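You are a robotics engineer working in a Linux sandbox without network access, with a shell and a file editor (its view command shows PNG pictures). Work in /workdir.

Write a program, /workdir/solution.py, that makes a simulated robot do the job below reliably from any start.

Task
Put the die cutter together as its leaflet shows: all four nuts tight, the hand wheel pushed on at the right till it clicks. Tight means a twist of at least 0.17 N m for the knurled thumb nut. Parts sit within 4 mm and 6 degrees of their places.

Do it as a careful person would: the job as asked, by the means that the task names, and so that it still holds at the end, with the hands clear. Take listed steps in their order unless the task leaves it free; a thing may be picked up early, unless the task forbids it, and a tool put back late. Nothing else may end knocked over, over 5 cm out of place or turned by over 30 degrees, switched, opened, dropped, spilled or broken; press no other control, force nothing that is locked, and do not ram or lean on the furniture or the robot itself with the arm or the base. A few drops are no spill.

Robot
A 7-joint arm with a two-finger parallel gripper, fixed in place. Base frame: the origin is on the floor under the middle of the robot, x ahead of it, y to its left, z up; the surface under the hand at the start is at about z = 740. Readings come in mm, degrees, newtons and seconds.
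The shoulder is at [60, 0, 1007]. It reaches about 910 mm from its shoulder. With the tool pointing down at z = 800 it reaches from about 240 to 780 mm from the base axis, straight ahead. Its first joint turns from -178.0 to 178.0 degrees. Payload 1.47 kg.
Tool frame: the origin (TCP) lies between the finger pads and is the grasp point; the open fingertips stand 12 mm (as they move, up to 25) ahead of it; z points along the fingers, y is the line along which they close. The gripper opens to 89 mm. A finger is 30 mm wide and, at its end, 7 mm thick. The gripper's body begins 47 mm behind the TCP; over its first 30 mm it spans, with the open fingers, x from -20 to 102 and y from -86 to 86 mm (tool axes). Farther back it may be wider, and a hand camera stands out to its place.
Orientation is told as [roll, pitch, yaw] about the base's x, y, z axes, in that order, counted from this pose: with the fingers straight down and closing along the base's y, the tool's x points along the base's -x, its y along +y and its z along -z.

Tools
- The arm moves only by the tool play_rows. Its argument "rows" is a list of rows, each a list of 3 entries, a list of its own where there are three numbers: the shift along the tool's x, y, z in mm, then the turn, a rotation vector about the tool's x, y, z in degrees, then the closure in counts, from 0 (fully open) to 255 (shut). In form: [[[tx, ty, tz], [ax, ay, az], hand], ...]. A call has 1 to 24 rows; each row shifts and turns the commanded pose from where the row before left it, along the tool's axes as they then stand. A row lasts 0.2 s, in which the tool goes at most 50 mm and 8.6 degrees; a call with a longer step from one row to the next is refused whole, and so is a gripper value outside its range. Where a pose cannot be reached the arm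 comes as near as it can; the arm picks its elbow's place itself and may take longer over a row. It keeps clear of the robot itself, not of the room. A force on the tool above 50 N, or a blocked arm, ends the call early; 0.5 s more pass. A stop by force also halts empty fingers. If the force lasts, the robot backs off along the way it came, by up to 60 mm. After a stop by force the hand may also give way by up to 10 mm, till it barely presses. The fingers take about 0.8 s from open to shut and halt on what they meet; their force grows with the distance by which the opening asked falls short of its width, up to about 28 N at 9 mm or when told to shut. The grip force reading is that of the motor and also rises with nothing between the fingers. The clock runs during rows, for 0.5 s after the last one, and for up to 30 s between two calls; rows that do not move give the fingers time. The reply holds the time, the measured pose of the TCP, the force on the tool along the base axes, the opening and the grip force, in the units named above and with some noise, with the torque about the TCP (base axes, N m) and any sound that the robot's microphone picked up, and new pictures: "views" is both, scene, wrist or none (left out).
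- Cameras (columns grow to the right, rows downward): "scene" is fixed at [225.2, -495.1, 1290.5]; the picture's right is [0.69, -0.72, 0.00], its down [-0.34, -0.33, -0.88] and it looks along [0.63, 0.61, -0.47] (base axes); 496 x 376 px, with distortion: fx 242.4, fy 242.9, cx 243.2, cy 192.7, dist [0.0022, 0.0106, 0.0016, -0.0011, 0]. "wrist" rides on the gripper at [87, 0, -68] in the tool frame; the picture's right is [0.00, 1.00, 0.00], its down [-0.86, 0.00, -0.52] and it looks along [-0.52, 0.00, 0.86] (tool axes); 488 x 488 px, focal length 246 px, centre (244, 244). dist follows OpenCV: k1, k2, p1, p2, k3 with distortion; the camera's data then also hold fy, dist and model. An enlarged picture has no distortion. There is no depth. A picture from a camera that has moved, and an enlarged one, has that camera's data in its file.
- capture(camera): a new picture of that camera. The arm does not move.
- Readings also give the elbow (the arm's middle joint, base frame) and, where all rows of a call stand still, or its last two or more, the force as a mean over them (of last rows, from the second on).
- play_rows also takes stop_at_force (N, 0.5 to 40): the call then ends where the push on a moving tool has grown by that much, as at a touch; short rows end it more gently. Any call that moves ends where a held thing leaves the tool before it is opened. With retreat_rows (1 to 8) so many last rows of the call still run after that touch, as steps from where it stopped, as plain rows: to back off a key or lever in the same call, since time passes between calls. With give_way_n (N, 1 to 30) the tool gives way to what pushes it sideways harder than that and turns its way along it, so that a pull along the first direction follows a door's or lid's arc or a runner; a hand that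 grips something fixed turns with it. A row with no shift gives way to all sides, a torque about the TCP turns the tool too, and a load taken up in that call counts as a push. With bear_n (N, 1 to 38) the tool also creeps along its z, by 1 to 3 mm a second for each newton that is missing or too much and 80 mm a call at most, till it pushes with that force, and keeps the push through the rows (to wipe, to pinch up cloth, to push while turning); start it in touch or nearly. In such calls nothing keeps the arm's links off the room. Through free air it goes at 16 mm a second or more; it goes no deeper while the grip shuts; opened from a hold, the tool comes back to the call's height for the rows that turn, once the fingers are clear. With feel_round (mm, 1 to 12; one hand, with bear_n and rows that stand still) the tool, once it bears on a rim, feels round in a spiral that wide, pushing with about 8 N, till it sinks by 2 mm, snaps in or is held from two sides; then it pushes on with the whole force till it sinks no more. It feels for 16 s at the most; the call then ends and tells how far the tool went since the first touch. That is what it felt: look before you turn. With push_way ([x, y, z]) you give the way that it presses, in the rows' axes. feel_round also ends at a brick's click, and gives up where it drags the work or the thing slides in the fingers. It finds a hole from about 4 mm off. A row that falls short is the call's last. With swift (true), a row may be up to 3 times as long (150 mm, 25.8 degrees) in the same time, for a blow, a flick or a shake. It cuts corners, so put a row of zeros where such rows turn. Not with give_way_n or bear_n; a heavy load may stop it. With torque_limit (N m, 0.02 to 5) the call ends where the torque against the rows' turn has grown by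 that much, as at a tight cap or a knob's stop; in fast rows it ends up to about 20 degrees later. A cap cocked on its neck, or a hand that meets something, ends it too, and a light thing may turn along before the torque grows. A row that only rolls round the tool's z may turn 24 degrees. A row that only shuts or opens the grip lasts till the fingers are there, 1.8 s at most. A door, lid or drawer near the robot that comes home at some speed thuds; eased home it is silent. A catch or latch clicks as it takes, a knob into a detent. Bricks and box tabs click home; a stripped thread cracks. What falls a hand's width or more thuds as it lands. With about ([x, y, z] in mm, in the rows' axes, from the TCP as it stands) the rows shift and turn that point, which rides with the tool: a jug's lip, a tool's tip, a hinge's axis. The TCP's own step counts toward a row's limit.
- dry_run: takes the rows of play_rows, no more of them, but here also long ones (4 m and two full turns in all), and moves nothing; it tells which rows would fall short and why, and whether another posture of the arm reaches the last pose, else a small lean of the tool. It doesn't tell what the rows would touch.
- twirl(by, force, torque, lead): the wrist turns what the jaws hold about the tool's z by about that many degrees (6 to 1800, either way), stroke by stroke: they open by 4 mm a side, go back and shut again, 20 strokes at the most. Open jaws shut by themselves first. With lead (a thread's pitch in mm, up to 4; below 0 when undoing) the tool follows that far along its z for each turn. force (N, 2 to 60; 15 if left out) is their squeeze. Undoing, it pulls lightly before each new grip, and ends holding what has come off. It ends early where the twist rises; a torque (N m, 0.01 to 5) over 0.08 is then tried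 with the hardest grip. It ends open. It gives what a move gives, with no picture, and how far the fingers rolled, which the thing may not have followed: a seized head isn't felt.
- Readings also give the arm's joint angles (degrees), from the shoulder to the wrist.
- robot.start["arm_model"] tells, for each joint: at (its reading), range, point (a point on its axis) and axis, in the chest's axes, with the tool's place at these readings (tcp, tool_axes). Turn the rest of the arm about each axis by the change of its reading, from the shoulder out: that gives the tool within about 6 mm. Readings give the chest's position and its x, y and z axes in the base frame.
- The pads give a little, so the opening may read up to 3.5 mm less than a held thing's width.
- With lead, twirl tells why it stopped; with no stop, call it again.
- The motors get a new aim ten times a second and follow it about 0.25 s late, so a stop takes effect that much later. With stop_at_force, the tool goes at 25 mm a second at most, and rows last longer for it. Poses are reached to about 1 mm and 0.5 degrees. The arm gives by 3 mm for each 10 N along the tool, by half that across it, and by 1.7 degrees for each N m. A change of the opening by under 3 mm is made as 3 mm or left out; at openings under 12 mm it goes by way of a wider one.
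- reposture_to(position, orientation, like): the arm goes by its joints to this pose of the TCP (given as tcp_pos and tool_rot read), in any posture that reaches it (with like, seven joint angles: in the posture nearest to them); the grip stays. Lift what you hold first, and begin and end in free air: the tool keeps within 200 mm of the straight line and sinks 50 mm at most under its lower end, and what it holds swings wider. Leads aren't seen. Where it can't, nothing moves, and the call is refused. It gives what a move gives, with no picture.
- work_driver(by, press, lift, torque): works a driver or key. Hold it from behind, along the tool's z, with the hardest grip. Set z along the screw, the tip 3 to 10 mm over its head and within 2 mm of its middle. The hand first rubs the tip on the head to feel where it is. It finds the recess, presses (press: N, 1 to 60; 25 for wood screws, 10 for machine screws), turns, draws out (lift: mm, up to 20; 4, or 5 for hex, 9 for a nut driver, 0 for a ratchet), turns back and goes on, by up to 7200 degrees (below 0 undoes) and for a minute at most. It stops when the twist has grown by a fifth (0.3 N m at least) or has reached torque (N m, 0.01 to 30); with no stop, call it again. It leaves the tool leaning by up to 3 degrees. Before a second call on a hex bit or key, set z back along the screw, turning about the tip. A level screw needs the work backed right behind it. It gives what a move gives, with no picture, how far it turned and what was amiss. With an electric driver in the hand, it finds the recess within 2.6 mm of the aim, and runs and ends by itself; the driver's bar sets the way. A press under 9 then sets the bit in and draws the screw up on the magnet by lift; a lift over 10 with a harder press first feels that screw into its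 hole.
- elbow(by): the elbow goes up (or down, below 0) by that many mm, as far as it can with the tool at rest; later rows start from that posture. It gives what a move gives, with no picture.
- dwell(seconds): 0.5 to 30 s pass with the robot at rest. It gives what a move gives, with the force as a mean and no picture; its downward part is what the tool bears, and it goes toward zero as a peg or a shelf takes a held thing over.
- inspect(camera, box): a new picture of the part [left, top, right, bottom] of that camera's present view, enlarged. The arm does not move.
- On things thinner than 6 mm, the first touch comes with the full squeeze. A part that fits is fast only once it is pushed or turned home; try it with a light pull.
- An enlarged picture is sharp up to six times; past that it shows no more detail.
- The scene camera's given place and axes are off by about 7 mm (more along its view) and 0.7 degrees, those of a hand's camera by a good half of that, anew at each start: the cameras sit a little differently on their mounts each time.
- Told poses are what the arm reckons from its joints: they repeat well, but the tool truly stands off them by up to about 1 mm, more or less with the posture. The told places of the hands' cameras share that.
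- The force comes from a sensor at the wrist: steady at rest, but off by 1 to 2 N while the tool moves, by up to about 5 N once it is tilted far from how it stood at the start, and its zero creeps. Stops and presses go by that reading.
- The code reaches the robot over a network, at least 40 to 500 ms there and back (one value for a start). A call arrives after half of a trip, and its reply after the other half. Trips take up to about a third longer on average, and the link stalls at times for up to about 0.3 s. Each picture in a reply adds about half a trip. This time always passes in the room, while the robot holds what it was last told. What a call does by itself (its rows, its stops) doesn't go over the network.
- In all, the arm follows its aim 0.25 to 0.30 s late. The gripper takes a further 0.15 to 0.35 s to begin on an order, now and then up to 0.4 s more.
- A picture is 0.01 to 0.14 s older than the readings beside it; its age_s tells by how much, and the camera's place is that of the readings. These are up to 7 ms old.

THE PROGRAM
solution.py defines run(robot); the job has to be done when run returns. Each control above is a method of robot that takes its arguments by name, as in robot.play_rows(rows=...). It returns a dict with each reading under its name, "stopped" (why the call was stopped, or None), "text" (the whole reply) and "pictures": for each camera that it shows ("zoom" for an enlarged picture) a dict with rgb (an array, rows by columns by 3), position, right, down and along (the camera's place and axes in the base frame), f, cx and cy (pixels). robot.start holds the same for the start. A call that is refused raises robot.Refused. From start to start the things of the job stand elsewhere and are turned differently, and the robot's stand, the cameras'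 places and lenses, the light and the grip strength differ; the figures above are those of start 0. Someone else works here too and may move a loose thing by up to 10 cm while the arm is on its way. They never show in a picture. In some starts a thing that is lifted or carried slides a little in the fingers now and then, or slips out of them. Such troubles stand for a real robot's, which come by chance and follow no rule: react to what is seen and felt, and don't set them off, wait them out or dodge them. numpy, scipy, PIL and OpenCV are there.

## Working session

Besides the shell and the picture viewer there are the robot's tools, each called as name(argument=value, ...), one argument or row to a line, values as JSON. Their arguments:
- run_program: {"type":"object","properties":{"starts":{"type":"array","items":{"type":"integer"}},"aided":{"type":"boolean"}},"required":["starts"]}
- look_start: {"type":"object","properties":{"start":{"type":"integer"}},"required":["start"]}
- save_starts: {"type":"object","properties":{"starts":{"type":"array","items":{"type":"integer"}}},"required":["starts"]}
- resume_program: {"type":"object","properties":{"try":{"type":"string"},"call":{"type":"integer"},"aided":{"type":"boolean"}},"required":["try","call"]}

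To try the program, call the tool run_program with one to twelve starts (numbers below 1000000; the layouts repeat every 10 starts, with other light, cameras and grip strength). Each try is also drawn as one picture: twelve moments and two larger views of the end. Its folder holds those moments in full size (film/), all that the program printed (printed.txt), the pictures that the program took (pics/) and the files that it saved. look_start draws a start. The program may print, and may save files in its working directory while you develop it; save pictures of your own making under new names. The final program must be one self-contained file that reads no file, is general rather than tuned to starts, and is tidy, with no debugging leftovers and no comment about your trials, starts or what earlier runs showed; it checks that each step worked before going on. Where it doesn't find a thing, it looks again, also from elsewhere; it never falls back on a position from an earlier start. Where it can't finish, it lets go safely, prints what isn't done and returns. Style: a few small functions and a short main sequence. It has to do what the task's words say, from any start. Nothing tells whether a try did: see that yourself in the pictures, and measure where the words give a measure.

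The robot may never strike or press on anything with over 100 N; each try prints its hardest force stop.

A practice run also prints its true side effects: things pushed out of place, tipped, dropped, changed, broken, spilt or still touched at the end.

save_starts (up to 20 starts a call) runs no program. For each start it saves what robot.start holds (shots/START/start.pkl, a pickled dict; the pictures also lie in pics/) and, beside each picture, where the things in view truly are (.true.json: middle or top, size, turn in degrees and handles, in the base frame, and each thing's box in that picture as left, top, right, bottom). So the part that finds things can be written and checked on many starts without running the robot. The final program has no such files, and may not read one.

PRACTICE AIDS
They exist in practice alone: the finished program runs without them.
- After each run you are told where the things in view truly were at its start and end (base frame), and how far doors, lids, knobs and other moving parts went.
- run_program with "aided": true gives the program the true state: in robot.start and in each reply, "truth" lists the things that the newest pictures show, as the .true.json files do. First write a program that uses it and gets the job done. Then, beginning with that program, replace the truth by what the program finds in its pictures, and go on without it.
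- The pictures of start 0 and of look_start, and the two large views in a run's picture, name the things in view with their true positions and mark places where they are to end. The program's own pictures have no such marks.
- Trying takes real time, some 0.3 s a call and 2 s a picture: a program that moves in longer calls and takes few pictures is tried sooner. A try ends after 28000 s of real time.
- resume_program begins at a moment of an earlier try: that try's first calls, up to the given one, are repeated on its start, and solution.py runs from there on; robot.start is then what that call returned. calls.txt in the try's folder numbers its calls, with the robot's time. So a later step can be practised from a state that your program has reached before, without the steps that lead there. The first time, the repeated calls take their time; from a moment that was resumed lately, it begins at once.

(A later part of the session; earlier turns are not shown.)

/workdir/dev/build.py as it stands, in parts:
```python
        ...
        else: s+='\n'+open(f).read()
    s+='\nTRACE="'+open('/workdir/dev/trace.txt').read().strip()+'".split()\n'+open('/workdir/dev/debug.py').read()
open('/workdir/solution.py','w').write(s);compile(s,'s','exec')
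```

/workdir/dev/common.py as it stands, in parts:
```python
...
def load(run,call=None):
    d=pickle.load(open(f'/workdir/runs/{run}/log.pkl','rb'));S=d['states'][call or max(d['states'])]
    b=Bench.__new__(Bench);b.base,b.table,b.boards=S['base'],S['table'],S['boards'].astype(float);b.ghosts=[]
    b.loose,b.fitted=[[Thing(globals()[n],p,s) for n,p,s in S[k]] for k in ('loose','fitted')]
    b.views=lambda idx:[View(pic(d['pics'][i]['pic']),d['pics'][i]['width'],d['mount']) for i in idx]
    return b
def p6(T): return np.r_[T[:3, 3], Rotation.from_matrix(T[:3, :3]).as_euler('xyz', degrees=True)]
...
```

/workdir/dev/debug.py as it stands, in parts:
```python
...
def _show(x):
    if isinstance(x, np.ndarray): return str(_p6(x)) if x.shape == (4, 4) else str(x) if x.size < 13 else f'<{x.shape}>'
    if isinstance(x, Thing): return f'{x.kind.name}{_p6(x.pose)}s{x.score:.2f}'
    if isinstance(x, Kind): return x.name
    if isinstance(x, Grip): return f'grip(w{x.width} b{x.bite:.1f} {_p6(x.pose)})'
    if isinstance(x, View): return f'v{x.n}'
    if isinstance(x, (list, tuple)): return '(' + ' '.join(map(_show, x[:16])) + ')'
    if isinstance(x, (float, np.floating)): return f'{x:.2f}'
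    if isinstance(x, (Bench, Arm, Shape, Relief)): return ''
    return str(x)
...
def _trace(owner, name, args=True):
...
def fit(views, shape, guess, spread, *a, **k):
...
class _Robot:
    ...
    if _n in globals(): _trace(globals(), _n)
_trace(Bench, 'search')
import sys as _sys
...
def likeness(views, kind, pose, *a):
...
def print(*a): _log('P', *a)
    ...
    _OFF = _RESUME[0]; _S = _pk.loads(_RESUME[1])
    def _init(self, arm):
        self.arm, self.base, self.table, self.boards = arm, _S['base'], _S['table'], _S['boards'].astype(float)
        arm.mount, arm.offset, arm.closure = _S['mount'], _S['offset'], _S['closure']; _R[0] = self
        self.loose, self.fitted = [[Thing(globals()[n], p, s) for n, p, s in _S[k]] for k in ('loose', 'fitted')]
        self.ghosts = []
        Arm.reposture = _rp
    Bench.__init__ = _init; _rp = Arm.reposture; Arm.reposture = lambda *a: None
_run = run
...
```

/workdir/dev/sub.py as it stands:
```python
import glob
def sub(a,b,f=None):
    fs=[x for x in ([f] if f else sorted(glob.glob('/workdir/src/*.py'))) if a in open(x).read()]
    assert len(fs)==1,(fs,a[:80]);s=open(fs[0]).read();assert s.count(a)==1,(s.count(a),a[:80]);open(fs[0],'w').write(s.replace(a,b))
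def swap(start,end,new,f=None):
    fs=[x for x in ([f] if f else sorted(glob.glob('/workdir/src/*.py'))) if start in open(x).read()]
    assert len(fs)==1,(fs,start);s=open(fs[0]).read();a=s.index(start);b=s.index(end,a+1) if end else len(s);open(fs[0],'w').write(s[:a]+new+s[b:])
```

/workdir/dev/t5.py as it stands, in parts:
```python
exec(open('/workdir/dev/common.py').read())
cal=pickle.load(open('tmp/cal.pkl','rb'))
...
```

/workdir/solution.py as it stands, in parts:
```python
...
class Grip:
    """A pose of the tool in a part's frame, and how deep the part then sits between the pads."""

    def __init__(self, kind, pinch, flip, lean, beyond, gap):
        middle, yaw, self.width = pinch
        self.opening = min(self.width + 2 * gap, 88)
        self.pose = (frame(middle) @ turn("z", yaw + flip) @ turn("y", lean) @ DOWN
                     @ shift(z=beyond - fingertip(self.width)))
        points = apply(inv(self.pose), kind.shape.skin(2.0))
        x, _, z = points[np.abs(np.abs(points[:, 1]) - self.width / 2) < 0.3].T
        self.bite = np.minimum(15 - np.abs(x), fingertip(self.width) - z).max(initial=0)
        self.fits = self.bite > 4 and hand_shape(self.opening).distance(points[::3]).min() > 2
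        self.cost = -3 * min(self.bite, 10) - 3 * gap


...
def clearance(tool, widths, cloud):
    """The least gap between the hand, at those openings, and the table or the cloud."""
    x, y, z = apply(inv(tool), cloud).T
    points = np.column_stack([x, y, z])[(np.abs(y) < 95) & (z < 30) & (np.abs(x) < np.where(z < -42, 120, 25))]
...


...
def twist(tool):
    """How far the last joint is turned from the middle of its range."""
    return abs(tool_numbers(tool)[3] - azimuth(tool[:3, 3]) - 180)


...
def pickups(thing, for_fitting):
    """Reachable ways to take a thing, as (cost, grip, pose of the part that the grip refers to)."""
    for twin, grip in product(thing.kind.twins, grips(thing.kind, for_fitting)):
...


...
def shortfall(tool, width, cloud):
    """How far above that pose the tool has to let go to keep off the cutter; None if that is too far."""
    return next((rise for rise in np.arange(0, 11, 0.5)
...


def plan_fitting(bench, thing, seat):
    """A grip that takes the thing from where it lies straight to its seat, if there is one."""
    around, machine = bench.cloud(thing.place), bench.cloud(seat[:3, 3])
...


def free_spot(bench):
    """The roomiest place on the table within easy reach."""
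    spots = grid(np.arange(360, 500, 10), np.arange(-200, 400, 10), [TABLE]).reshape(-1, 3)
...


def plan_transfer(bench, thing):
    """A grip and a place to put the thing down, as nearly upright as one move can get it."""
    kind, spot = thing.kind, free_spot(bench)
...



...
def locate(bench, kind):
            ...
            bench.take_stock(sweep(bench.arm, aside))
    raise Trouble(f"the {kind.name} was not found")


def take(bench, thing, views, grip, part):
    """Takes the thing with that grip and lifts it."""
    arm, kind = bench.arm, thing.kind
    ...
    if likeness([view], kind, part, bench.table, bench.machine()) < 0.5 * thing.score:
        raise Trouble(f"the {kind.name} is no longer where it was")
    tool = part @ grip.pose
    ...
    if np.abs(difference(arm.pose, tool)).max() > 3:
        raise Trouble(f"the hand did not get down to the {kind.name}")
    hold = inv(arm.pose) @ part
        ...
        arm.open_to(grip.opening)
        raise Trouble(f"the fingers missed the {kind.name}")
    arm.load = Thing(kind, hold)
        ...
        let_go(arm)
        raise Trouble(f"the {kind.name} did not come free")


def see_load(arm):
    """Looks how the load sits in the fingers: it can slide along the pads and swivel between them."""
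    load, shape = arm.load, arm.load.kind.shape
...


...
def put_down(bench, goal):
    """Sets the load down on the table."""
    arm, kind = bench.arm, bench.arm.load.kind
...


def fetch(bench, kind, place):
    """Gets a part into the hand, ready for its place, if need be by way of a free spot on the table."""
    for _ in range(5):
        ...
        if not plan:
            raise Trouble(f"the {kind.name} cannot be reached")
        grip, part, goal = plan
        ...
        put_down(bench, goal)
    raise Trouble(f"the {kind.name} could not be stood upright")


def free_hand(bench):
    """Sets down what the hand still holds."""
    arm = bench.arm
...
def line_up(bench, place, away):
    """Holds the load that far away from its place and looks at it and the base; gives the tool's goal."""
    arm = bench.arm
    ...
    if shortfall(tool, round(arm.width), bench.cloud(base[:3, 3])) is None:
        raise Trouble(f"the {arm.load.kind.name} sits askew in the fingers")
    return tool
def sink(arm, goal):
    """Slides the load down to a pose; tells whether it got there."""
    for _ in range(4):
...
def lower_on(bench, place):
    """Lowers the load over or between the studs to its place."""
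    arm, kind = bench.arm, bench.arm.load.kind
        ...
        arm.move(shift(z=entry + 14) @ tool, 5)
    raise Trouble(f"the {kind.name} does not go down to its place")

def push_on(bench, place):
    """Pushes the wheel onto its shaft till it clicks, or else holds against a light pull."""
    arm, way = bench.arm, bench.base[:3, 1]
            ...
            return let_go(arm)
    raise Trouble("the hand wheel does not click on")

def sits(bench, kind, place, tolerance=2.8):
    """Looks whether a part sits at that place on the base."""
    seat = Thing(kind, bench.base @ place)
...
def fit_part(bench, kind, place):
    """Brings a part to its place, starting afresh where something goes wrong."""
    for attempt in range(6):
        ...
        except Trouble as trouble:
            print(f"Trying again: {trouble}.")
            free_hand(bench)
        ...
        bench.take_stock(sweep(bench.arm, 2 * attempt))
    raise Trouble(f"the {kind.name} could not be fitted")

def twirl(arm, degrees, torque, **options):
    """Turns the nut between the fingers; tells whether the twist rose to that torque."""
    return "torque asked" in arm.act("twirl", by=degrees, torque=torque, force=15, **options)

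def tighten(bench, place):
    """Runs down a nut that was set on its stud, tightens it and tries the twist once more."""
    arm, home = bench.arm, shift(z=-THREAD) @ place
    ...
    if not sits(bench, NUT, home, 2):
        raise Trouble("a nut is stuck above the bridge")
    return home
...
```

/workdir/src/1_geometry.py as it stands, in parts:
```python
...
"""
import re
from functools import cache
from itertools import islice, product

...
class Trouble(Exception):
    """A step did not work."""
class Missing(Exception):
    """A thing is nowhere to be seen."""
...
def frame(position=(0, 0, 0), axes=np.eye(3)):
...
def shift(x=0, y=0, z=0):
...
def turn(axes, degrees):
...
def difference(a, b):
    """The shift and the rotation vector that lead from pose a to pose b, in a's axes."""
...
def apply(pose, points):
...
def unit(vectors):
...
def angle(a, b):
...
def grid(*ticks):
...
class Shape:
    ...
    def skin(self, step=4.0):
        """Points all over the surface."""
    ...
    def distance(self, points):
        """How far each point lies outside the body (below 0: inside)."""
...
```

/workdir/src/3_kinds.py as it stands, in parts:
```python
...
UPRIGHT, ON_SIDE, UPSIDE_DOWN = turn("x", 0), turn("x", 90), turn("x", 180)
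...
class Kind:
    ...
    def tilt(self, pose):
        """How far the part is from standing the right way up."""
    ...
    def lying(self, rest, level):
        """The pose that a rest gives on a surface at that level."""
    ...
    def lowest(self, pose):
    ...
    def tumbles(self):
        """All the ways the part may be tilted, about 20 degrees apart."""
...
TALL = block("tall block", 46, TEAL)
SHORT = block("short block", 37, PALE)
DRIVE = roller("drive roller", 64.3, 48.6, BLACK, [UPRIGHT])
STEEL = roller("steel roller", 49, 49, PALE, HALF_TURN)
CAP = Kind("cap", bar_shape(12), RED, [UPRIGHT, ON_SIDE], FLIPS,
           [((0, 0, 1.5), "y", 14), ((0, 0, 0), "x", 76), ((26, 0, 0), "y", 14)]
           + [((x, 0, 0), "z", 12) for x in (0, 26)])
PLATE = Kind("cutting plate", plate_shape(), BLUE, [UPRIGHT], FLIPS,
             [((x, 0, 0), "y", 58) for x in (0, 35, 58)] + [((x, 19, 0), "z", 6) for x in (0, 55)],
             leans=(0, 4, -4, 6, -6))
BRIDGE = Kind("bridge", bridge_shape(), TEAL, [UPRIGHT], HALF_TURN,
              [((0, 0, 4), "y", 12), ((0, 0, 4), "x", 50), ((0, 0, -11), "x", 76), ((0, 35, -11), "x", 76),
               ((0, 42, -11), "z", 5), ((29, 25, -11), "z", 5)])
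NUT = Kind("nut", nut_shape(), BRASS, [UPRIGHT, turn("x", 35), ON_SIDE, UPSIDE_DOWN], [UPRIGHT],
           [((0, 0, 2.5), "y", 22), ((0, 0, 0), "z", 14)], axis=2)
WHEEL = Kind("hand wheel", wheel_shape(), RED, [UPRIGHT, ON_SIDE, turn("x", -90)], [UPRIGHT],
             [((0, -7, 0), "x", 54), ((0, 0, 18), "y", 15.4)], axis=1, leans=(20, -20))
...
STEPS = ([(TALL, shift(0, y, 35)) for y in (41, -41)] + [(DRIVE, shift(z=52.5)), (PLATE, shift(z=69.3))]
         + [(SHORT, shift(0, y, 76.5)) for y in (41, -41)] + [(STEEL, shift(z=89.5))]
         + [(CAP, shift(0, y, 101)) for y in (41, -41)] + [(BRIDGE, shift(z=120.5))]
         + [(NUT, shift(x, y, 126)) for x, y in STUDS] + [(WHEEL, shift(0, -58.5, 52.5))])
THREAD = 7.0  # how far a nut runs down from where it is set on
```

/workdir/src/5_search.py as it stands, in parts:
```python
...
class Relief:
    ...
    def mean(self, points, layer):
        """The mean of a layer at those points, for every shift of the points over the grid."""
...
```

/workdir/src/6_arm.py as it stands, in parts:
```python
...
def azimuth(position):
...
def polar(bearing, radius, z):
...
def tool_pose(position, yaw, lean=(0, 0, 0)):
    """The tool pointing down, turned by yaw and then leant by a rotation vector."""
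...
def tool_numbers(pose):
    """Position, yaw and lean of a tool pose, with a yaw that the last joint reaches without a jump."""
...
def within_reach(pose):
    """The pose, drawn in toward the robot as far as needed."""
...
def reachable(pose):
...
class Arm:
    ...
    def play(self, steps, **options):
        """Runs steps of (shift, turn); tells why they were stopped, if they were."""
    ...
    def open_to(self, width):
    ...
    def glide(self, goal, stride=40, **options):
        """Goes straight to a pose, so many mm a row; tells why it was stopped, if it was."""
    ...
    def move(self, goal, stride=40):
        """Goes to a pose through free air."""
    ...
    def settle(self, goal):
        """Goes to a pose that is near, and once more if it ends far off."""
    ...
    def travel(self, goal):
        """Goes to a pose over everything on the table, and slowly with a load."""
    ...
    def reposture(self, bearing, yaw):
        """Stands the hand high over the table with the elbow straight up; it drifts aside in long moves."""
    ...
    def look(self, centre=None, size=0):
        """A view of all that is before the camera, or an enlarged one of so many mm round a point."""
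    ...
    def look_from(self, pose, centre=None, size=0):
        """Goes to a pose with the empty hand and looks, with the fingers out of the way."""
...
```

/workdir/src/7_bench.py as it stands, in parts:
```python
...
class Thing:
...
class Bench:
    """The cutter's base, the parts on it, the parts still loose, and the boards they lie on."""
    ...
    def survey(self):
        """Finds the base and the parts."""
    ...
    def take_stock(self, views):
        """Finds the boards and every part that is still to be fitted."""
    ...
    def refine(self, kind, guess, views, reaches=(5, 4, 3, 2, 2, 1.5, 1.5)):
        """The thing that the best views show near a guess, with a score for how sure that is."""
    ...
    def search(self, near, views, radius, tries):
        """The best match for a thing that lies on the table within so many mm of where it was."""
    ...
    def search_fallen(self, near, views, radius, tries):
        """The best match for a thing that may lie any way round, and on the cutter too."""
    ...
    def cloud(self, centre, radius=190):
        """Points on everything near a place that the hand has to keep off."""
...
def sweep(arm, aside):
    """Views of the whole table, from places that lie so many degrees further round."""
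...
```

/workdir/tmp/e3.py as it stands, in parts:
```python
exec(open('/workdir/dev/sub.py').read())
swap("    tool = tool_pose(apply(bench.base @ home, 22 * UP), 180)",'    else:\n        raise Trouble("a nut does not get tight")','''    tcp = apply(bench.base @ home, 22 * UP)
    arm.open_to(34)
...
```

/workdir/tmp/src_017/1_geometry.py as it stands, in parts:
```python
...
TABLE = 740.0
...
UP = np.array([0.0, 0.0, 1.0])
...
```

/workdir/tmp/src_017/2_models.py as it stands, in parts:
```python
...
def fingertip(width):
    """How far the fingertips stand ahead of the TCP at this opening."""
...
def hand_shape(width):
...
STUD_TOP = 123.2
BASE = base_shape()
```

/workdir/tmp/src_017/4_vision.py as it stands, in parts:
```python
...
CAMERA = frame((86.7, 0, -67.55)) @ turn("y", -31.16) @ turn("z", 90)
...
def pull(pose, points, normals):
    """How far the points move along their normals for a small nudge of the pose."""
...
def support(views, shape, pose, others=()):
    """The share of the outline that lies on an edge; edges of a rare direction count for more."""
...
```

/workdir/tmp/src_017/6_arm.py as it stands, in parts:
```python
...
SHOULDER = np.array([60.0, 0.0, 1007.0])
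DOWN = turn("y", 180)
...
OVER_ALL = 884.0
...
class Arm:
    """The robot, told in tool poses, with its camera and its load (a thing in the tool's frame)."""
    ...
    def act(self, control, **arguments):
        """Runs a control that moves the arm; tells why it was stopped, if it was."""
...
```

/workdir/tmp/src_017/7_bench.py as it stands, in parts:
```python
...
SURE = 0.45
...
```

```bash
cd /workdir && cat > src/8_plan.py <<'E'


# ------------------------------------------------------------------ choosing how to take a part

ACROSS = {"x": turn("z", 90), "y": turn("z", 0), "z": turn("x", 90)}
TIPPED = [turn(axis, degrees) for degrees in (30, 55, 75) for axis in "xy"]


class Grip:
    """A pose of the tool in a part's frame, and how deep the part then sits between the pads."""

    def __init__(self, kind, pinch, flip, lean, beyond, gap):
        middle, axis, self.width = pinch
        self.opening = min(round(self.width + 2 * gap), 88)
        self.pose = (frame(middle) @ ACROSS[axis] @ turn("z", flip) @ turn("y", lean) @ DOWN
                     @ shift(z=beyond - fingertip(self.width)))
        points = apply(inv(self.pose), kind.shape.skin(2.0))
        x, _, z = points[np.abs(np.abs(points[:, 1]) - self.width / 2) < 0.3].T
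        self.bite = np.minimum(15 - np.abs(x), fingertip(self.width) - z).max(initial=0)
        self.fits = self.bite > 4 and hand_shape(self.opening).distance(points[::3]).min() > 2
        self.cost = 3 * (kind.pinches.index(pinch) - min(self.bite, 10) - gap)


@cache
def grips(kind, for_fitting):
    pinches, leans = (kind.pinches[:1], kind.leans) if for_fitting else (kind.pinches, range(-180, 180, 15))
    depths = (5, 3, 1.2) if for_fitting else (8, 4, 1, -2, -5, -8)
    every = [Grip(kind, *choice) for choice in product(pinches, (0, 180), leans, depths, (6.5, 3.5))]
    return [grip for grip in every if grip.fits]


def clearance(tool, widths, cloud):
    """The least gap between the hand, at those openings, and the table or the cloud."""
    x, y, z = apply(inv(tool), cloud).T
    points = np.column_stack([x, y, z])[(np.abs(y) < 95) & (z < 30) & (np.abs(x) < np.where(z < -42, 120, 25))]
    shapes = [hand_shape(round(width)) for width in widths]
    return min(min(shape.distance(points).min(initial=5), apply(tool, shape.skin(999))[:, 2].min() - TABLE + 1)
               for shape in shapes)


def backed_off(tool, distance):
    """The tool drawn back along its pads, as steeply upward as that goes."""
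    return shift(*distance * unit(UP - tool[2, 1] * tool[:3, 1])) @ tool


def has_room(part, grip, cloud):
    """Whether the hand can come down to that grip and shut."""
    tool = part @ grip.pose
    return (clearance(tool, (grip.width, grip.opening), cloud) > 1.5
            and all(clearance(backed_off(tool, distance), [grip.opening], cloud) > 1.5 for distance in (12, 30, 50)))


def shortfall(tool, width, cloud):
    """How far above that pose the tool has to let go to keep off the cutter; None if that is too far."""
    return next((rise for rise in np.arange(0, 11, 0.5)
                 if clearance(shift(z=rise) @ tool, (width, width + 6), cloud) > 1.2), None)


def lean_of(tool):
    return angle(tool[:3, 2], -UP)


def twist(tool):
    """How far the last joint is turned from the middle of its range."""
    return abs(tool_numbers(tool)[3] - azimuth(tool[:3, 3]) - 180)


def is_handy(tool):
    """Whether the tool points more or less down, with the fingers more or less side by side."""
    return tool[2, 2] < -0.47 and abs(tool[2, 1]) < 0.65


def awkwardness(tool):
    return lean_of(tool) + 2 * abs(90 - angle(tool[:3, 1], UP)) + twist(tool) / 30


def pickups(bench, thing, for_fitting):
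    """Reachable ways to take a thing, as (cost, grip, pose of the part that the grip refers to)."""
    for twin, grip in product(thing.kind.twins, grips(thing.kind, for_fitting)):
        tool = thing.pose @ twin @ grip.pose
        if is_handy(tool) and reachable(tool):
            failures = sum(np.abs(difference(tool, failed)).max() < 10 for failed in bench.failed_grips)
            yield awkwardness(tool) + grip.cost + 50 * failures, grip, thing.pose @ twin


def plan_fitting(bench, thing, seat):
    """A grip that takes the thing from where it lies straight to its seat, if there is one."""
    around, machine = bench.cloud(thing.place), bench.cloud(seat[:3, 3])
    options = [(cost + 2 * awkwardness(seat @ grip.pose), grip, part)
               for cost, grip, part in pickups(bench, thing, True) if reachable(seat @ grip.pose)]
    for _, grip, part in sorted(options, key=lambda option: option[0]):
        if has_room(part, grip, around) and shortfall(seat @ grip.pose, grip.width, machine) is not None:
            return grip, part, None


def free_spot(bench):
    """The roomiest place on the table within easy reach."""
    spots = grid(np.arange(360, 500, 10), np.arange(-200, 400, 10), [TABLE]).reshape(-1, 3)
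    spots = spots[norm(spots[:, :2] - SHOULDER[:2], axis=1) < 480]
    return spots[KDTree(bench.cloud(spots.mean(0), 600)[:, :2]).query(spots[:, :2])[0].argmax()]


def plan_transfer(bench, thing):
    """A grip and a place to put the thing down, as nearly upright as one move can get it."""
    kind, spot = thing.kind, free_spot(bench)
    around, there = bench.cloud(thing.place), bench.cloud(spot)
    picks = list(pickups(bench, thing, False))
    for rest in sorted(kind.rests, key=kind.tilt) + TIPPED:
        goals = [shift(*spot[:2]) @ turn("z", yaw) @ kind.lying(rest, TABLE) for yaw in range(0, 360, 30)]
        options = [(cost + lean_of(rest @ grip.pose) + 120 * abs((rest @ grip.pose)[2, 1]), grip, part)
                   for cost, grip, part in picks if is_handy(rest @ grip.pose)]
        for _, grip, part in sorted(options, key=lambda option: option[0]):
            if has_room(part, grip, around) and has_room(shift(z=2) @ goals[0], grip, there[:0]):
                for goal in sorted(goals, key=lambda goal: twist(goal @ grip.pose))[:4]:
                    if reachable(goal @ grip.pose) and has_room(shift(z=2) @ goal, grip, there):
                        return grip, part, goal
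E
cat > src/9_job.py <<'E'


# ------------------------------------------------------------------ finding and taking a part

def span(kind):
    return norm(np.ptp(kind.shape.skin(), axis=0))


def views_of(arm, place, size, turns=(135, 225)):
    """Enlarged views of so many mm round a place, from several sides."""
    poses = [tool_pose((*place[:2], OVER_ALL + 12), azimuth(place) + turned) @ shift(y=-45) for turned in turns]
    return [arm.look_from(within_reach(pose), place, size) for pose in poses]


def look_round(bench, last):
    """Looks for a thing round about the place where it was last known to be; gives the views too."""
    arm, kind = bench.arm, last.kind
    views = views_of(arm, np.r_[last.place[:2], TABLE + 50], 300, range(60, 301, 60))
    found = bench.search(last, views, 130, 40)
    if found.score < CERTAIN:
        found = max(found, bench.search_fallen(last, views, 100, 150), key=lambda thing: thing.score)
    views += views_of(arm, found.place, span(kind) + 45)
    return bench.best(kind, [found.pose], views), views


def locate(bench, kind):
    """Finds a loose part of that kind: where it was last seen, round about there, or anywhere."""
    for aside in 5, -5, 9, -9:
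        last = next((thing for thing in bench.loose if thing.kind is kind), Thing(kind, bench.base, 0))
        bench.loose = [thing for thing in bench.loose if thing is not last]
        if last.score:
            views = views_of(bench.arm, last.place, span(kind) + 45)
            found = bench.search(last, views, 24, 10)
            if found.score > SURE:
                return found, views
            bench.ghosts.append(last)
        found, views = look_round(bench, last)
        if found.score > SURE:
            return found, views
        bench.take_stock(sweep(bench.arm, aside))
    raise Missing(f"the {kind.name} was not found")


def take(bench, thing, views, grip, part):
    """Takes the thing with that grip and lifts it."""
    arm, kind = bench.arm, thing.kind
    arm.open_to(grip.opening)
    arm.travel(backed_off(part @ grip.pose, 50))
    view = arm.look(thing.place, span(kind) + 30)
    part = bench.refine(kind, part, views + [view], (2, 1.5, 1, 1)).pose
    if likeness([view], kind, part, bench.table, bench.machine()) < 0.5 * thing.score:
        raise Trouble(f"the {kind.name} is no longer where it was")
    tool = part @ grip.pose
    bench.failed_grips.append(tool)
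    if not arm.glide(tool, 4, stop_at_force=8):
        arm.settle(tool)
    if np.abs(difference(arm.pose, tool)).max() > 3:
        arm.move(backed_off(tool, 50), 10)
        raise Trouble(f"the hand did not get down to the {kind.name}")
    arm.open_to(0)
    arm.rest()
    if not -4.5 < arm.width - grip.width < 2.5:
        arm.open_to(grip.opening)
        arm.move(backed_off(tool, 50), 10)
        raise Trouble(f"the fingers missed the {kind.name}")
    arm.load = Thing(kind, inv(grip.pose))
    among_studs = norm(thing.place[:2] - bench.base[:2, 3]) < 100
    if arm.glide(shift(z=max(30, among_studs * (TABLE + STUD_TOP - kind.lowest(part)))) @ tool, 5, stop_at_force=20):
        let_go(arm)
        raise Trouble(f"the {kind.name} did not come free")
    bench.failed_grips.pop()


def see_load(arm):
    """Looks how the load sits in the fingers: it can slide along the pads and swivel between them."""
    load, shape = arm.load, arm.load.kind.shape
    view = arm.look(apply(arm.pose, load.place), span(load.kind) + 15)
    tool, across = view.told @ inv(CAMERA), np.abs(load.pose[1, :3])
    spread, pads = np.r_[2 - 1.7 * across, 0.15 + 3 * across], shift(z=fingertip(arm.width) - 5)
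    slips = [(0, 0, 0), (0, 5, 0), (0, 10, 0), (5, 2, 0), (-5, 2, 0), (0, 2, 8), (0, 2, -8), (0, 2, 18), (0, 2, -18)]
    fits = [fit([view], shape, tool @ pads @ shift(x, 0, z) @ turn("y", swivel) @ inv(pads) @ load.pose, spread,
                (4, 3, 2, 1.5, 1, 0.7, 0.7)) for x, z, swivel in slips]
    scores = [support([view], shape, pose) for pose in fits]
    best = 0 if scores[0] > max(scores) - 0.04 else np.argmax(scores)
    arm.load = Thing(load.kind, inv(tool) @ fits[best], scores[best])
    return arm.load.pose


def let_go(arm):
    arm.load = None
    arm.open_to(min(arm.width + 7, 89))
    arm.rest()
    arm.move(backed_off(arm.pose, 40), 10)


def put_down(bench, goal):
    """Sets the load down on the table."""
    arm, kind = bench.arm, bench.arm.load.kind
    arm.travel(shift(z=50) @ goal @ inv(arm.load.pose))
    tool = goal @ inv(see_load(arm))
    if not arm.glide(shift(z=7) @ tool, 4, stop_at_force=5):
        arm.glide(shift(z=-2) @ tool, 1, stop_at_force=3)
    let_go(arm)
    bench.loose.insert(0, Thing(kind, goal))


def fetch(bench, kind, place):
    """Gets a part into the hand, ready for its place, if need be by way of a free spot on the table."""
    for _ in range(6):
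        thing, views = locate(bench, kind)
        plan = plan_fitting(bench, thing, bench.base @ place) or plan_transfer(bench, thing)
        if not plan:
            raise Trouble(f"the {kind.name} cannot be reached")
        grip, part, goal = plan
        take(bench, thing, views, grip, part)
        if goal is None:
            return
        put_down(bench, goal)
    raise Trouble(f"the {kind.name} could not be stood upright")


def free_hand(bench):
    """Sets down what the hand still holds."""
    arm = bench.arm
    if arm.load:
        spot, held = free_spot(bench), arm.pose @ arm.load.pose
        rest = turn("z", azimuth(spot) - azimuth(held[:3, 3])) @ frame(axes=held[:3, :3])
        put_down(bench, shift(*spot[:2]) @ arm.load.kind.lying(rest, TABLE))


# ------------------------------------------------------------------ fitting a part

def line_up(bench, place, away):
    """Holds the load that far away from its place and looks at it and the base; gives the tool's goal."""
    arm = bench.arm
    arm.travel(away @ bench.base @ place @ inv(arm.load.pose))
    hold = see_load(arm)
    view = arm.look(apply(bench.base, 90 * UP), 170)
    others = bench.machine()[1:] + [(arm.load.kind.shape, arm.pose @ hold)]
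    base = fit([view], BASE, bench.base, [0.4, 0.4, 0.1, 0.01, 0.01, 0.1], (2, 1.5, 1, 0.7), others)
    tool = base @ place @ inv(hold)
    if shortfall(tool, round(arm.width), bench.cloud(base[:3, 3])) is None:
        raise Trouble(f"the {arm.load.kind.name} sits askew in the fingers")
    return tool


def sink(arm, goal):
    """Slides the load down to a pose; tells whether it got there."""
    for _ in range(4):
        if arm.pose[2, 3] > goal[2, 3] + 6:
            arm.glide(shift(z=4) @ goal, 4, stop_at_force=12)
    if arm.pose[2, 3] < goal[2, 3] + 8:
        arm.glide(shift(z=-0.5) @ goal, 1, stop_at_force=6)
    return arm.pose[2, 3] < goal[2, 3] + 2.5


def lower_on(bench, place):
    """Lowers the load over or between the studs to its place."""
    arm, kind = bench.arm, bench.arm.load.kind
    entry = STUD_TOP - kind.lowest(place)
    for attempt in range(4):
        tool = line_up(bench, place, shift(z=entry + 14))
        short = shortfall(tool, round(arm.width), bench.cloud(bench.base[:3, 3]))
        arm.settle(shift(z=entry + 3) @ tool)
        if arm.glide(shift(z=max(entry - 5, 0)) @ tool, 1, stop_at_force=4) and attempt:
            arm.play(np.zeros((2, 6)), bear_n=5, feel_round=3)
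        if arm.pose[2, 3] < tool[2, 3] + entry - 2 and sink(arm, shift(z=short) @ tool):
            return let_go(arm)
        arm.move(shift(z=entry + 14) @ tool, 5)
    raise Trouble(f"the {kind.name} does not go down to its place")


def push_on(bench, place):
    """Pushes the wheel onto its shaft till it clicks, or else holds against a light pull."""
    arm, way = bench.arm, bench.base[:3, 1]
    out, arm.clicked = shift(*-21 * way), False
    for _ in range(3):
        tool = line_up(bench, place, shift(z=8) @ out)
        arm.settle(out @ tool)
        arm.glide(shift(*way) @ tool, 1, stop_at_force=5)
        if not arm.clicked:
            arm.play(np.zeros((2, 6)), bear_n=35, feel_round=3, push_way=(way @ arm.pose[:3, :3]).tolist())
        if arm.clicked or arm.glide(out @ arm.pose, 1, stop_at_force=4):
            return let_go(arm)
    raise Trouble("the hand wheel does not click on")


def sits(bench, kind, place):
    """Looks whether a part sits at that place on the base."""
    seat, slack = bench.base @ place, 3.5 if kind is NUT else 2.8
    views = views_of(bench.arm, seat[:3, 3], span(kind) + 45)
    pose = fit(views, kind.shape, seat, [1, 1, 1, 3, 3, 3], (4, 3, 2, 1.5, 1, 1), bench.machine())
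    error = difference(seat, pose)
    return (likeness(views, kind, pose, bench.table, bench.machine()) > SURE
            and norm(error[:3]) < slack and norm(error[3:]) < 1.8 * slack)


def fit_part(bench, kind, place):
    """Brings a part to its place, starting afresh where something goes wrong."""
    for _ in range(12):
        try:
            free_hand(bench)
            fetch(bench, kind, place)
            (push_on if kind is WHEEL else lower_on)(bench, place)
        except Trouble as trouble:
            print(f"Trying again: {trouble}.")
        if not bench.arm.load:
            lost = Thing(kind, bench.arm.pose, 0)
            if sits(bench, kind, place):
                return
            bench.loose.insert(0, lost)
    raise Trouble(f"the {kind.name} could not be fitted")


def twirl(arm, degrees, torque, **options):
    """Turns the nut between the fingers; tells whether the twist rose to that torque."""
    return "torque asked" in arm.act("twirl", by=degrees, torque=torque, force=15, **options)


def tighten(bench, place):
    """Runs down a nut that was set on its stud, tightens it and tries the twist once more."""
    arm, home = bench.arm, shift(z=-THREAD) @ place
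    tcp = apply(bench.base @ home, 22 * UP)
    arm.open_to(34)
    arm.travel(tool_pose(tcp + 30 * UP, 180))
    for rise in 5, 2.5, 1, 1, 1, 1, 1:
        arm.move(tool_pose(tcp + rise * UP, tool_numbers(arm.pose)[3]), 5)
        if twirl(arm, 1800, 0.2, lead=1):
            twirl(arm, 90, 0.28)
            if twirl(arm, 60, 0.2):
                break
    else:
        raise Trouble("a nut does not get tight")
    if not sits(bench, NUT, home):
        raise Trouble("a nut is stuck above the bridge")
    return home


def assemble(bench):
    for kind, place in STEPS[len(bench.fitted):]:
        fit_part(bench, kind, place)
        if kind is NUT:
            place = tighten(bench, place)
        bench.fitted.append(Thing(kind, bench.base @ place))


def stand_clear(bench):
    """Sets down what the hand may still hold and takes it away from the work."""
    for _ in range(3):
        with suppress(Trouble):
            free_hand(bench)
            return bench.arm.travel(tool_pose(polar(0, 350, 1000), 180))


def run(robot):
    bench = Bench(Arm(robot))
    try:
        bench.arm.reposture(-30, 60)
        bench.survey()
        assemble(bench)
    except (Trouble, Missing) as trouble:
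        left = ", ".join(kind.name for kind, _ in STEPS[len(bench.fitted):])
        print(f"Giving up: {trouble}. Not fitted: {left}.")
    stand_clear(bench)
E
python - <<'E'
import sys; sys.path.insert(0,'dev')
from sub import *
sub('import re\n','import re\nfrom contextlib import suppress\n')
s=open('/workdir/dev/debug.py').read()
s=s.replace('''    def _init(self, arm):
        self.arm, self.base, self.table, self.boards = arm, _S['base'], _S['table'], _S['boards'].astype(float)''','''    def _init(self):
        arm = self.arm; self.base, self.table, self.boards = _S['base'], _S['table'], _S['boards'].astype(float)''').replace('Bench.__init__ = _init','Bench.survey = _init')
s=s.replace("_trace(Bench, 'search')","_trace(Bench, 'search'); _trace(Bench, 'search_fallen')")
s=s.replace('''    if isinstance(x, (Bench,''','''    if isinstance(x, range): return ''
    if isinstance(x, (Bench,''')
open('/workdir/dev/debug.py','w').write(s)
s=open('/workdir/dev/common.py').read()
s=s.replace("b.ghosts=[]","b.ghosts=[];b.failed_grips=[]")
open('/workdir/dev/common.py','w').write(s)
E
cat dev/t6.py dev/t5.py tmp/cmp.py
```

```text
exec(open('/workdir/dev/common.py').read())
def p6(T): return np.r_[T[:3, 3], Rotation.from_matrix(T[:3, :3]).as_euler('xyz', degrees=True)].round()
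KN={k.name:k for k,_ in STEPS}
for s in eval(sys.argv[1]):
    d=pickle.load(open(f'tmp/stock{s}.pkl','rb'));B=Bench.__new__(Bench);B.base=d['base'];B.boards=d['boards'];B.fitted=[];B.loose=[Thing(KN[n],p,sc) for n,p,sc in d['loose']]
    print('start',s);t0=time.time()
    for kind,place in STEPS:
        c=[t for t in B.loose if t.kind is kind]
        if not c: print('  MISSING',kind.name);B.fitted.append(Thing(kind,B.base@place));continue
        th=c[0];B.loose.remove(th)
        for k in range(4):
            t=time.time();p=plan_fitting(B,th,B.base@place)
            if p:
                if lean_of(p[1]@p[0].pose)>12 or s==0: print('  direct',kind.name,p6(th.pose),'lean',round(lean_of(p[1]@p[0].pose)),'bite',round(p[0].bite,1),'short',shortfall(B.base@place@p[0].pose,p[0].width,B.cloud(B.base[:3,3])))
                break
            p=plan_transfer(B,th)
            if not p: print('  FAIL',kind.name,p6(th.pose));break
            print('  transfer',kind.name,p6(th.pose),'w',p[0].width,'bite',round(p[0].bite,1),tool_numbers(p[1]@p[0].pose)[3:].round(),'->',p6(p[2]),tool_numbers(p[2]@p[0].pose)[3:].round(),round(time.time()-t),'s')
            th=Thing(kind,p[2])
        B.fitted.append(Thing(kind,B.base@place))
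    print('  ',round(time.time()-t0),'s')
exec(open('/workdir/dev/common.py').read())
cal=pickle.load(open('tmp/cal.pkl','rb'))
def p6(T): return np.r_[T[:3, 3], Rotation.from_matrix(T[:3, :3]).as_euler('xyz', degrees=True)].round()
out={}
for s in eval(sys.argv[1]):
    L=pickle.load(open(f'runs/008_start{s}/log.pkl','rb'));b,m=cal[s]
    V=[View(l['pic'],89,m) for l in L[:20]]
    B=Bench.__new__(Bench);B.base=b;B.fitted=[];B.ghosts=[];B.table=table_colour(V);t=time.time();B.take_stock(V);print('start',s,round(time.time()-t),len(B.loose),'min score',min(t.score for t in B.loose))
    out[s]=dict(base=b,boards=B.boards,loose=[(t.kind.name,t.pose,t.score) for t in B.loose])
    pickle.dump(out[s],open(f'tmp/stock{s}.pkl','wb'))
exec(open('/workdir/dev/common.py').read())
for s in STARTS:
    L=pickle.load(open(f'tmp/stock{s}.pkl','rb'))['loose'];T=truth(s)
    print(s,[(n,p6(p).round().tolist(),round(sc,2)) for n,p,sc in L if min(norm(np.array(t['centre'])-p[:3,3]) for t in T)>12])
```

```bash
cd /workdir && python - <<'E'
import sys; sys.path.insert(0,'dev')
from sub import *
sub(' and has_room(shift(z=2) @ goals[0], grip, there[:0])','')
E
sed -i 's/B.fitted=\[\];B.loose/B.fitted=[];B.failed_grips=[];B.loose/' dev/t6.py
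(python dev/t5.py "[0,1,2]" > tmp/a.txt 2>&1; python dev/t6.py "[1,2,4]" >> tmp/a.txt 2>&1) & python dev/t6.py "[3,5,6,7,8,9]" > tmp/b.txt 2>&1; wait; cat tmp/a.txt tmp/b.txt | cut -c1-200
```

```text
start 0 33 15 min score 0.6163301297180706
start 1 46 15 min score 0.5250516585740403
start 2 55 15 min score 0.570663307599874
start 1
  transfer short block [774. -54. 760.  -1.   0. 112.] w 14 bite 15.0 [112.  -0.  -1.   0.] -> [ 380.  200.  759.    0.    0. -150.] [210.  -0.   0.   0.] 8 s
  direct steel roller [ 785. -220.  762.    0.   -0.  174.] lean 15 bite 7.2 short 0.0
  transfer cap [668. 396. 753.   3.   7. 121.] w 76 bite 8.6 [212.   0. -14.   0.] -> [380. 200. 746.   0.   0. 120.] [210.   7. -13.   0.] 2 s
  transfer bridge [828. 306. 762.   2.   1.  69.] w 50 bite 4.9 [160. -21. -54.   0.] -> [380. 200. 754.   0.   0.   0.] [270.  60.  -0.   0.] 7 s
  direct hand wheel [ 648. -207.  773.   -3.   -0.   -5.] lean 17 bite 8.9 short 0.0
   19 s
start 2
  transfer tall block [ 649.   -8.  753.   76.   -2. -173.] w 76 bite 8.0 [96. 14.  3. -0.] -> [390. 270. 747.  90.   0. -60.] [210.   0.   0.  -0.] 14 s
  transfer tall block [390. 270. 747.  90.   0. -60.] w 76 bite 7.9 [210.  23. -39.   0.] -> [390. 270. 763.   0.   0. -60.] [210. -22.  39.   0.] 1 s
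  transfer short block [629. 185. 753. 104.   2. -12.] w 76 bite 11.9 [78. -1.  2.  0.] -> [390. 270. 747.  90.   0. 120.] [210.   7. -13.   0.] 4 s
  transfer short block [390. 270. 747.  90.   0. 120.] w 76 bite 9.1 [210. -15.  26.   0.] -> [390. 270. 758.   0.   0. 150.] [240.  52. -30.   0.] 1 s
  transfer short block [612. 530. 761.   0.  -1.  -4.] w 14 bite 14.9 [176.  -1. -16.   0.] -> [ 390.  270.  759.    0.    0. -150.] [210.   7. -13.   0.] 1 s
  direct steel roller [ 773. -114.  763.    1.   -0.    2.] lean 15 bite 7.2 short 0.0
  transfer cap [738.  94. 747.  -4.  -1. 100.] w 76 bite 10.0 [190.   1.  -4.   0.] -> [370. 160. 746.   0.   0. 120.] [210.  -0.   0.   0.] 1 s
  transfer bridge [779. 380. 762.   0.   0. 123.] w 50 bite 14.6 [213.  16. -25.   0.] -> [370. 160. 754.   0.   0. -90.] [180.  -0. -30.   0.] 0 s
  direct hand wheel [ 637. -117.  774.   -4.    0.    1.] lean 16 bite 8.9 short 0.0
   23 s
start 4
  transfer short block [ 746. -101.  760.  179.    0.  100.] w 14 bite 15.0 [100.   0.  -1.   0.] -> [ 360.  340.  758.  180.    0. -120.] [240.   0.   0.  -0.] 3 s
  transfer short block [ 360.  340.  758.  180.    0. -120.] w 76 bite 10.9 [150. -30. -52.   0.] -> [360. 340. 747.  90.   0. -30.] [240. -26.  15.   0.] 2 s
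  transfer short block [360. 340. 747.  90.   0. -30.] w 76 bite 8.2 [240.  39. -22.   0.] -> [360. 340. 758.   0.   0. -30.] [240. -39.  23.   0.] 1 s
  direct steel roller [ 739. -288.  764.    1.    0.   -0.] lean 15 bite 7.2 short 0.0
  transfer bridge [770. 294. 762.   1.  -0. 147.] w 12 bite 12.7 [148. -16. -25.   0.] -> [ 360.  190.  753.    0.    0. -120.] [240.  26. -15.   0.] 0 s
  direct hand wheel [ 603. -287.  774.   -3.   -0.   -2.] lean 17 bite 8.9 short 0.0
   7 s
start 3
  direct steel roller [ 783. -171.  762.   -1.    0.  172.] lean 15 bite 7.2 short 0.0
  transfer cap [662. 373. 755.  -2.   0.  16.] w 14 bite 10.0 [196.  -2.  -0.   0.] -> [ 380.  170.  746.    0.    0. -150.] [210.  -0.   0.   0.] 2 s
  transfer bridge [816. 366. 762.   3.   0.  75.] w 50 bite 4.9 [165. -15. -55.   0.] -> [ 380.  170.  753.    0.    0. -120.] [150. -30. -52.   0.] 6 s
  transfer nut [ 546. -241.  750.   31.    8.  -31.] w 22 bite 5.4 [72.  2. -1.  0.] -> [380. 170. 747.   0.   0.  30.] [210.  15. -26.   0.] 2 s
  direct hand wheel [ 648. -153.  775.   -4.    0.   -8.] lean 16 bite 8.9 short 0.0
   13 s
start 5
  transfer tall block [662.  80. 747.  90.  -0.  -3.] w 76 bite 11.0 [267.   0.  -0.   0.] -> [360. 280. 747.  90.   0. -60.] [210.   0.   0.  -0.] 9 s
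  transfer tall block [360. 280. 747.  90.   0. -60.] w 76 bite 7.9 [210.  23. -39.   0.] -> [360. 280. 763.   0.   0. -30.] [240. -39.  23.   0.] 1 s
  direct steel roller [ 738. -235.  762.    0.   -0.    1.] lean 15 bite 7.2 short 0.0
  direct hand wheel [ 601. -239.  775.   -4.    0.    1.] lean 16 bite 8.9 short 0.0
   12 s
start 6
  transfer cap [465. 611. 746.   0.  -0.  46.] w 14 bite 10.0 [226.   0.   0.  -0.] -> [ 360.  280.  746.    0.    0. -150.] [210.  -0.   0.   0.] 1 s
  transfer bridge [680. 513. 761.  -0.   1.  13.] w 12 bite 12.7 [193.   6. -29.   0.] -> [360. 280. 754.   0.   0.  30.] [210.  15. -26.   0.] 0 s
  direct hand wheel [ 605.  -67.  776.   -1.   -0. -174.] lean 19 bite 8.9 short 0.0
   3 s
start 7
  transfer short block [769. -12. 760.  -1.  -0.  10.] w 76 bite 14.0 [100.  -1.  -0.   0.] -> [370.  30. 758.   0.   0.  90.] [180.   0.   0.  -0.] 6 s
  direct steel roller [ 770. -261.  763.    1.   -0.    1.] lean 15 bite 7.2 short 0.0
  transfer bridge [812. 324. 762.   0.  -1. 127.] w 50 bite 14.6 [216.  18. -23.   0.] -> [390. 190. 754.   0.   0. 120.] [210.  15. -26.   0.] 0 s
  direct hand wheel [ 634. -262.  775.   -2.    0.    1.] lean 18 bite 8.9 short 0.0
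   8 s
start 8
  transfer cap [725. 448. 755.  -2.   0.  53.] w 14 bite 6.9 [234.  23. -19.   0.] -> [360. 160. 746.   0.   0.   0.] [180.  -0. -30.   0.] 1 s
  transfer cap [602. 504. 748.  87.  -4. 157.] w 12 bite 9.3 [156.  -2. -12.   0.] -> [360. 160. 747.  90.   0.  30.] [210.   7. -13.   0.] 1 s
  transfer cap [360. 160. 747.  90.   0.  30.] w 76 bite 11.0 [120.  -0.   0.   0.] -> [360. 160. 747.  90.   0. 120.] [210.  -0.  -0.   0.] 2 s
  transfer cap [360. 160. 747.  90.   0. 120.] w 76 bite 11.0 [210.  -0.  -0.   0.] -> [360. 160. 747.  90.   0. 120.] [210.  -0.  -0.   0.] 1 s
  transfer cap [360. 160. 747.  90.   0. 120.] w 76 bite 11.0 [210.  -0.  -0.   0.] -> [360. 160. 747.  90.   0. 120.] [210.  -0.  -0.   0.] 1 s
  transfer bridge [783. 347. 761.   1.   4.   3.] w 12 bite 12.7 [183.   3. -26.   0.] -> [360. 160. 754.   0.   0.   0.] [180.  -0. -30.   0.] 0 s
  transfer nut [462.  20. 747.   1.   1.   9.] w 22 bite 5.6 [219.  10. -11.   0.] -> [360. 160. 747.   0.   0.  30.] [210.   7. -13.   0.] 6 s
  direct hand wheel [ 586. -167.  774.    4.    0.  180.] lean 24 bite 8.9 short 0.0
   15 s
start 9
  transfer cap [750. 373. 753.   0.   0.  48.] w 14 bite 6.4 [228.  11. -10.   0.] -> [ 360.  180.  746.    0.    0. -150.] [210.   7. -13.   0.] 0 s
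  transfer bridge [604. 550. 754.  -0.   0.  35.] w 12 bite 14.0 [215.   8. -12.   0.] -> [360. 180. 754.   0.   0.  30.] [210.   7. -13.   0.] 0 s
  direct hand wheel [ 601. -116.  775.    1.    0.  180.] lean 21 bite 8.9 short 0.0
   3 s
```

```bash
cd /workdir && python - <<'E'
import sys; sys.path.insert(0,'dev')
from sub import *
sub('''TIPPED = [turn(axis, degrees) for degrees in (30, 55, 75) for axis in "xy"]
''','')
sub('''def plan_transfer(bench''','''def settings(kind):
    """Ways to set a part down, the best first: at rest, or tipped so that it settles upright."""
    def settles(rest):
        skin = apply(rest, kind.shape.skin())
        return (skin[skin[:, 2].argmin()] - skin.mean(0))[:2] @ unit(rest[:2, 2]) > 2.5

    tipped = [turn(axis, degrees) for degrees in (25, 55, 75) for axis in "xy"]
    return sorted(kind.rests + [rest for rest in tipped if kind.tilt(rest) > 20 and settles(rest)], key=kind.tilt)


def plan_transfer(bench''')
sub('sorted(kind.rests, key=kind.tilt) + TIPPED','settings(kind)')
E
cat > dev/t8.py <<'E'
exec(open('/workdir/dev/common.py').read())
KN={k.name:k for k,_ in STEPS}
d=pickle.load(open(f'tmp/stock0.pkl','rb'));B=Bench.__new__(Bench);B.base=d['base'];B.boards=d['boards'];B.fitted=[];B.failed_grips=[];B.loose=[]
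extra={BRIDGE:[turn('x',154),turn('y',121),turn('x',180)],TALL:[turn('y',90)],SHORT:[turn('y',90)],CAP:[turn('y',90)],PLATE:[turn('x',90)],DRIVE:[],STEEL:[],NUT:[turn('x',51)],WHEEL:[]}
for kind in list(extra)[int(sys.argv[1])::2]:
    place=next(p for k,p in STEPS if k is kind)
    print(kind.name,[p6(r)[3:5].round().tolist() for r in settings(kind)],len(kind.tumbles()))
    for rest in kind.rests[1:]+extra[kind]:
        th=Thing(kind,shift(400,-150)@turn('z',40)@kind.lying(rest,TABLE));out=[]
        for k in range(4):
            t=time.time();p=plan_fitting(B,th,B.base@place)
            if p: out.append('fit');break
            p=plan_transfer(B,th)
            if not p: out.append('FAIL');break
            out.append(f'w{p[0].width} b{p[0].bite:.1f} l{lean_of(p[1]@p[0].pose):.0f}/{lean_of(p[2]@p[0].pose):.0f} ->{p6(p[2])[3:5].round()} {time.time()-t:.0f}s')
            th=Thing(kind,p[2])
            if not any(angle(p[2][2,:3],r[2,:3])<1 for r in kind.rests): th=Thing(kind,shift(*p[2][:2,3])@kind.lying(UPRIGHT,TABLE))
        print('  ',p6(rest)[3:5].round(),out)
E
python dev/t8.py 0 > tmp/a.txt 2>&1 & python dev/t8.py 1 > tmp/b.txt 2>&1; wait; cat tmp/a.txt tmp/b.txt | cut -c1-260
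```

```text
<sys>:0: UserWarning: Gimbal lock detected. Setting third angle to zero since it is not possible to uniquely determine all angles.
bridge [[0.0, 0.0], [25.0, 0.0], [0.0, 25.0], [55.0, 0.0], [0.0, 55.0], [75.0, 0.0], [0.0, 75.0]] 46
   [154.   0.] ['w76 b12.1 l49/50 ->[55.  0.] 6s', 'fit']
   [180.  59.] ['w5 b15.0 l53/55 ->[55.  0.] 0s', 'fit']
   [180.   0.] ['w76 b6.2 l45/60 ->[75.  0.] 0s', 'fit']
short block [[0.0, 0.0], [0.0, 25.0], [0.0, 55.0], [90.0, 0.0], [180.0, 0.0]] 46
   [90.  0.] ['w76 b9.1 l30/60 ->[0. 0.] 7s', 'fit']
   [180.   0.] ['w14 b15.0 l0/0 ->[180.   0.] 2s', 'w76 b10.9 l60/30 ->[90.  0.] 2s', 'w37 b8.3 l45/55 ->[-0. 55.] 1s', 'fit']
   [-0. 90.] ['w14 b10.0 l45/45 ->[0. 0.] 1s', 'fit']
cutting plate [[0.0, 0.0], [25.0, 0.0], [0.0, 25.0], [55.0, 0.0], [0.0, 55.0], [75.0, 0.0], [0.0, 75.0]] 24
   [90.  0.] ['w6 b15.0 l0/35 ->[55.  0.] 5s', 'fit']
steel roller [[0.0, 0.0], [25.0, 0.0], [55.0, 0.0], [75.0, 0.0]] 5
hand wheel [[0.0, 0.0], [90.0, 0.0], [-90.0, 0.0]] 9
   [90.  0.] ['w54 b12.7 l0/0 ->[90.  0.] 4s', 'w54 b12.7 l0/0 ->[90.  0.] 3s', 'w54 b12.7 l0/0 ->[90.  0.] 3s', 'w54 b12.7 l0/0 ->[90.  0.] 3s']
   [-90.   0.] ['w54 b7.2 l45/45 ->[0. 0.] 1s', 'fit']
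<sys>:0: UserWarning: Gimbal lock detected. Setting third angle to zero since it is not possible to uniquely determine all angles.
tall block [[0.0, 0.0], [0.0, 25.0], [0.0, 55.0], [90.0, 0.0], [180.0, 0.0]] 46
   [90.  0.] ['w76 b9.1 l30/60 ->[0. 0.] 10s', 'fit']
   [180.   0.] ['w14 b15.0 l0/0 ->[180.   0.] 2s', 'w76 b10.7 l60/30 ->[90.  0.] 2s', 'w46 b8.3 l45/55 ->[-0. 55.] 1s', 'fit']
   [-0. 90.] ['w14 b10.0 l45/45 ->[0. 0.] 2s', 'fit']
cap [[0.0, 0.0], [25.0, 0.0], [0.0, 25.0], [0.0, 55.0], [0.0, 75.0], [90.0, 0.0]] 24
   [90.  0.] ['w76 b7.1 l30/35 ->[25.  0.] 3s', 'fit']
   [-0. 90.] ['w14 b9.8 l30/60 ->[0. 0.] 2s', 'fit']
drive roller [[0.0, 0.0], [25.0, 0.0], [55.0, 0.0], [75.0, 0.0]] 9
nut [[0.0, 0.0], [25.0, 0.0], [0.0, 25.0], [35.0, 0.0], [55.0, 0.0], [0.0, 55.0], [90.0, 0.0], [180.0, 0.0]] 9
   [35.  0.] ['fit']
   [90.  0.] ['w22 b4.1 l30/35 ->[ 0. 25.] 4s', 'fit']
   [180.   0.] ['w22 b5.5 l0/0 ->[180.   0.] 1s', 'w22 b5.5 l0/0 ->[180.   0.] 1s', 'w22 b5.5 l0/0 ->[180.   0.] 1s', 'w22 b5.5 l0/0 ->[180.   0.] 2s']
   [51.  0.] ['w22 b8.4 l21/30 ->[0. 0.] 2s', 'fit']
```

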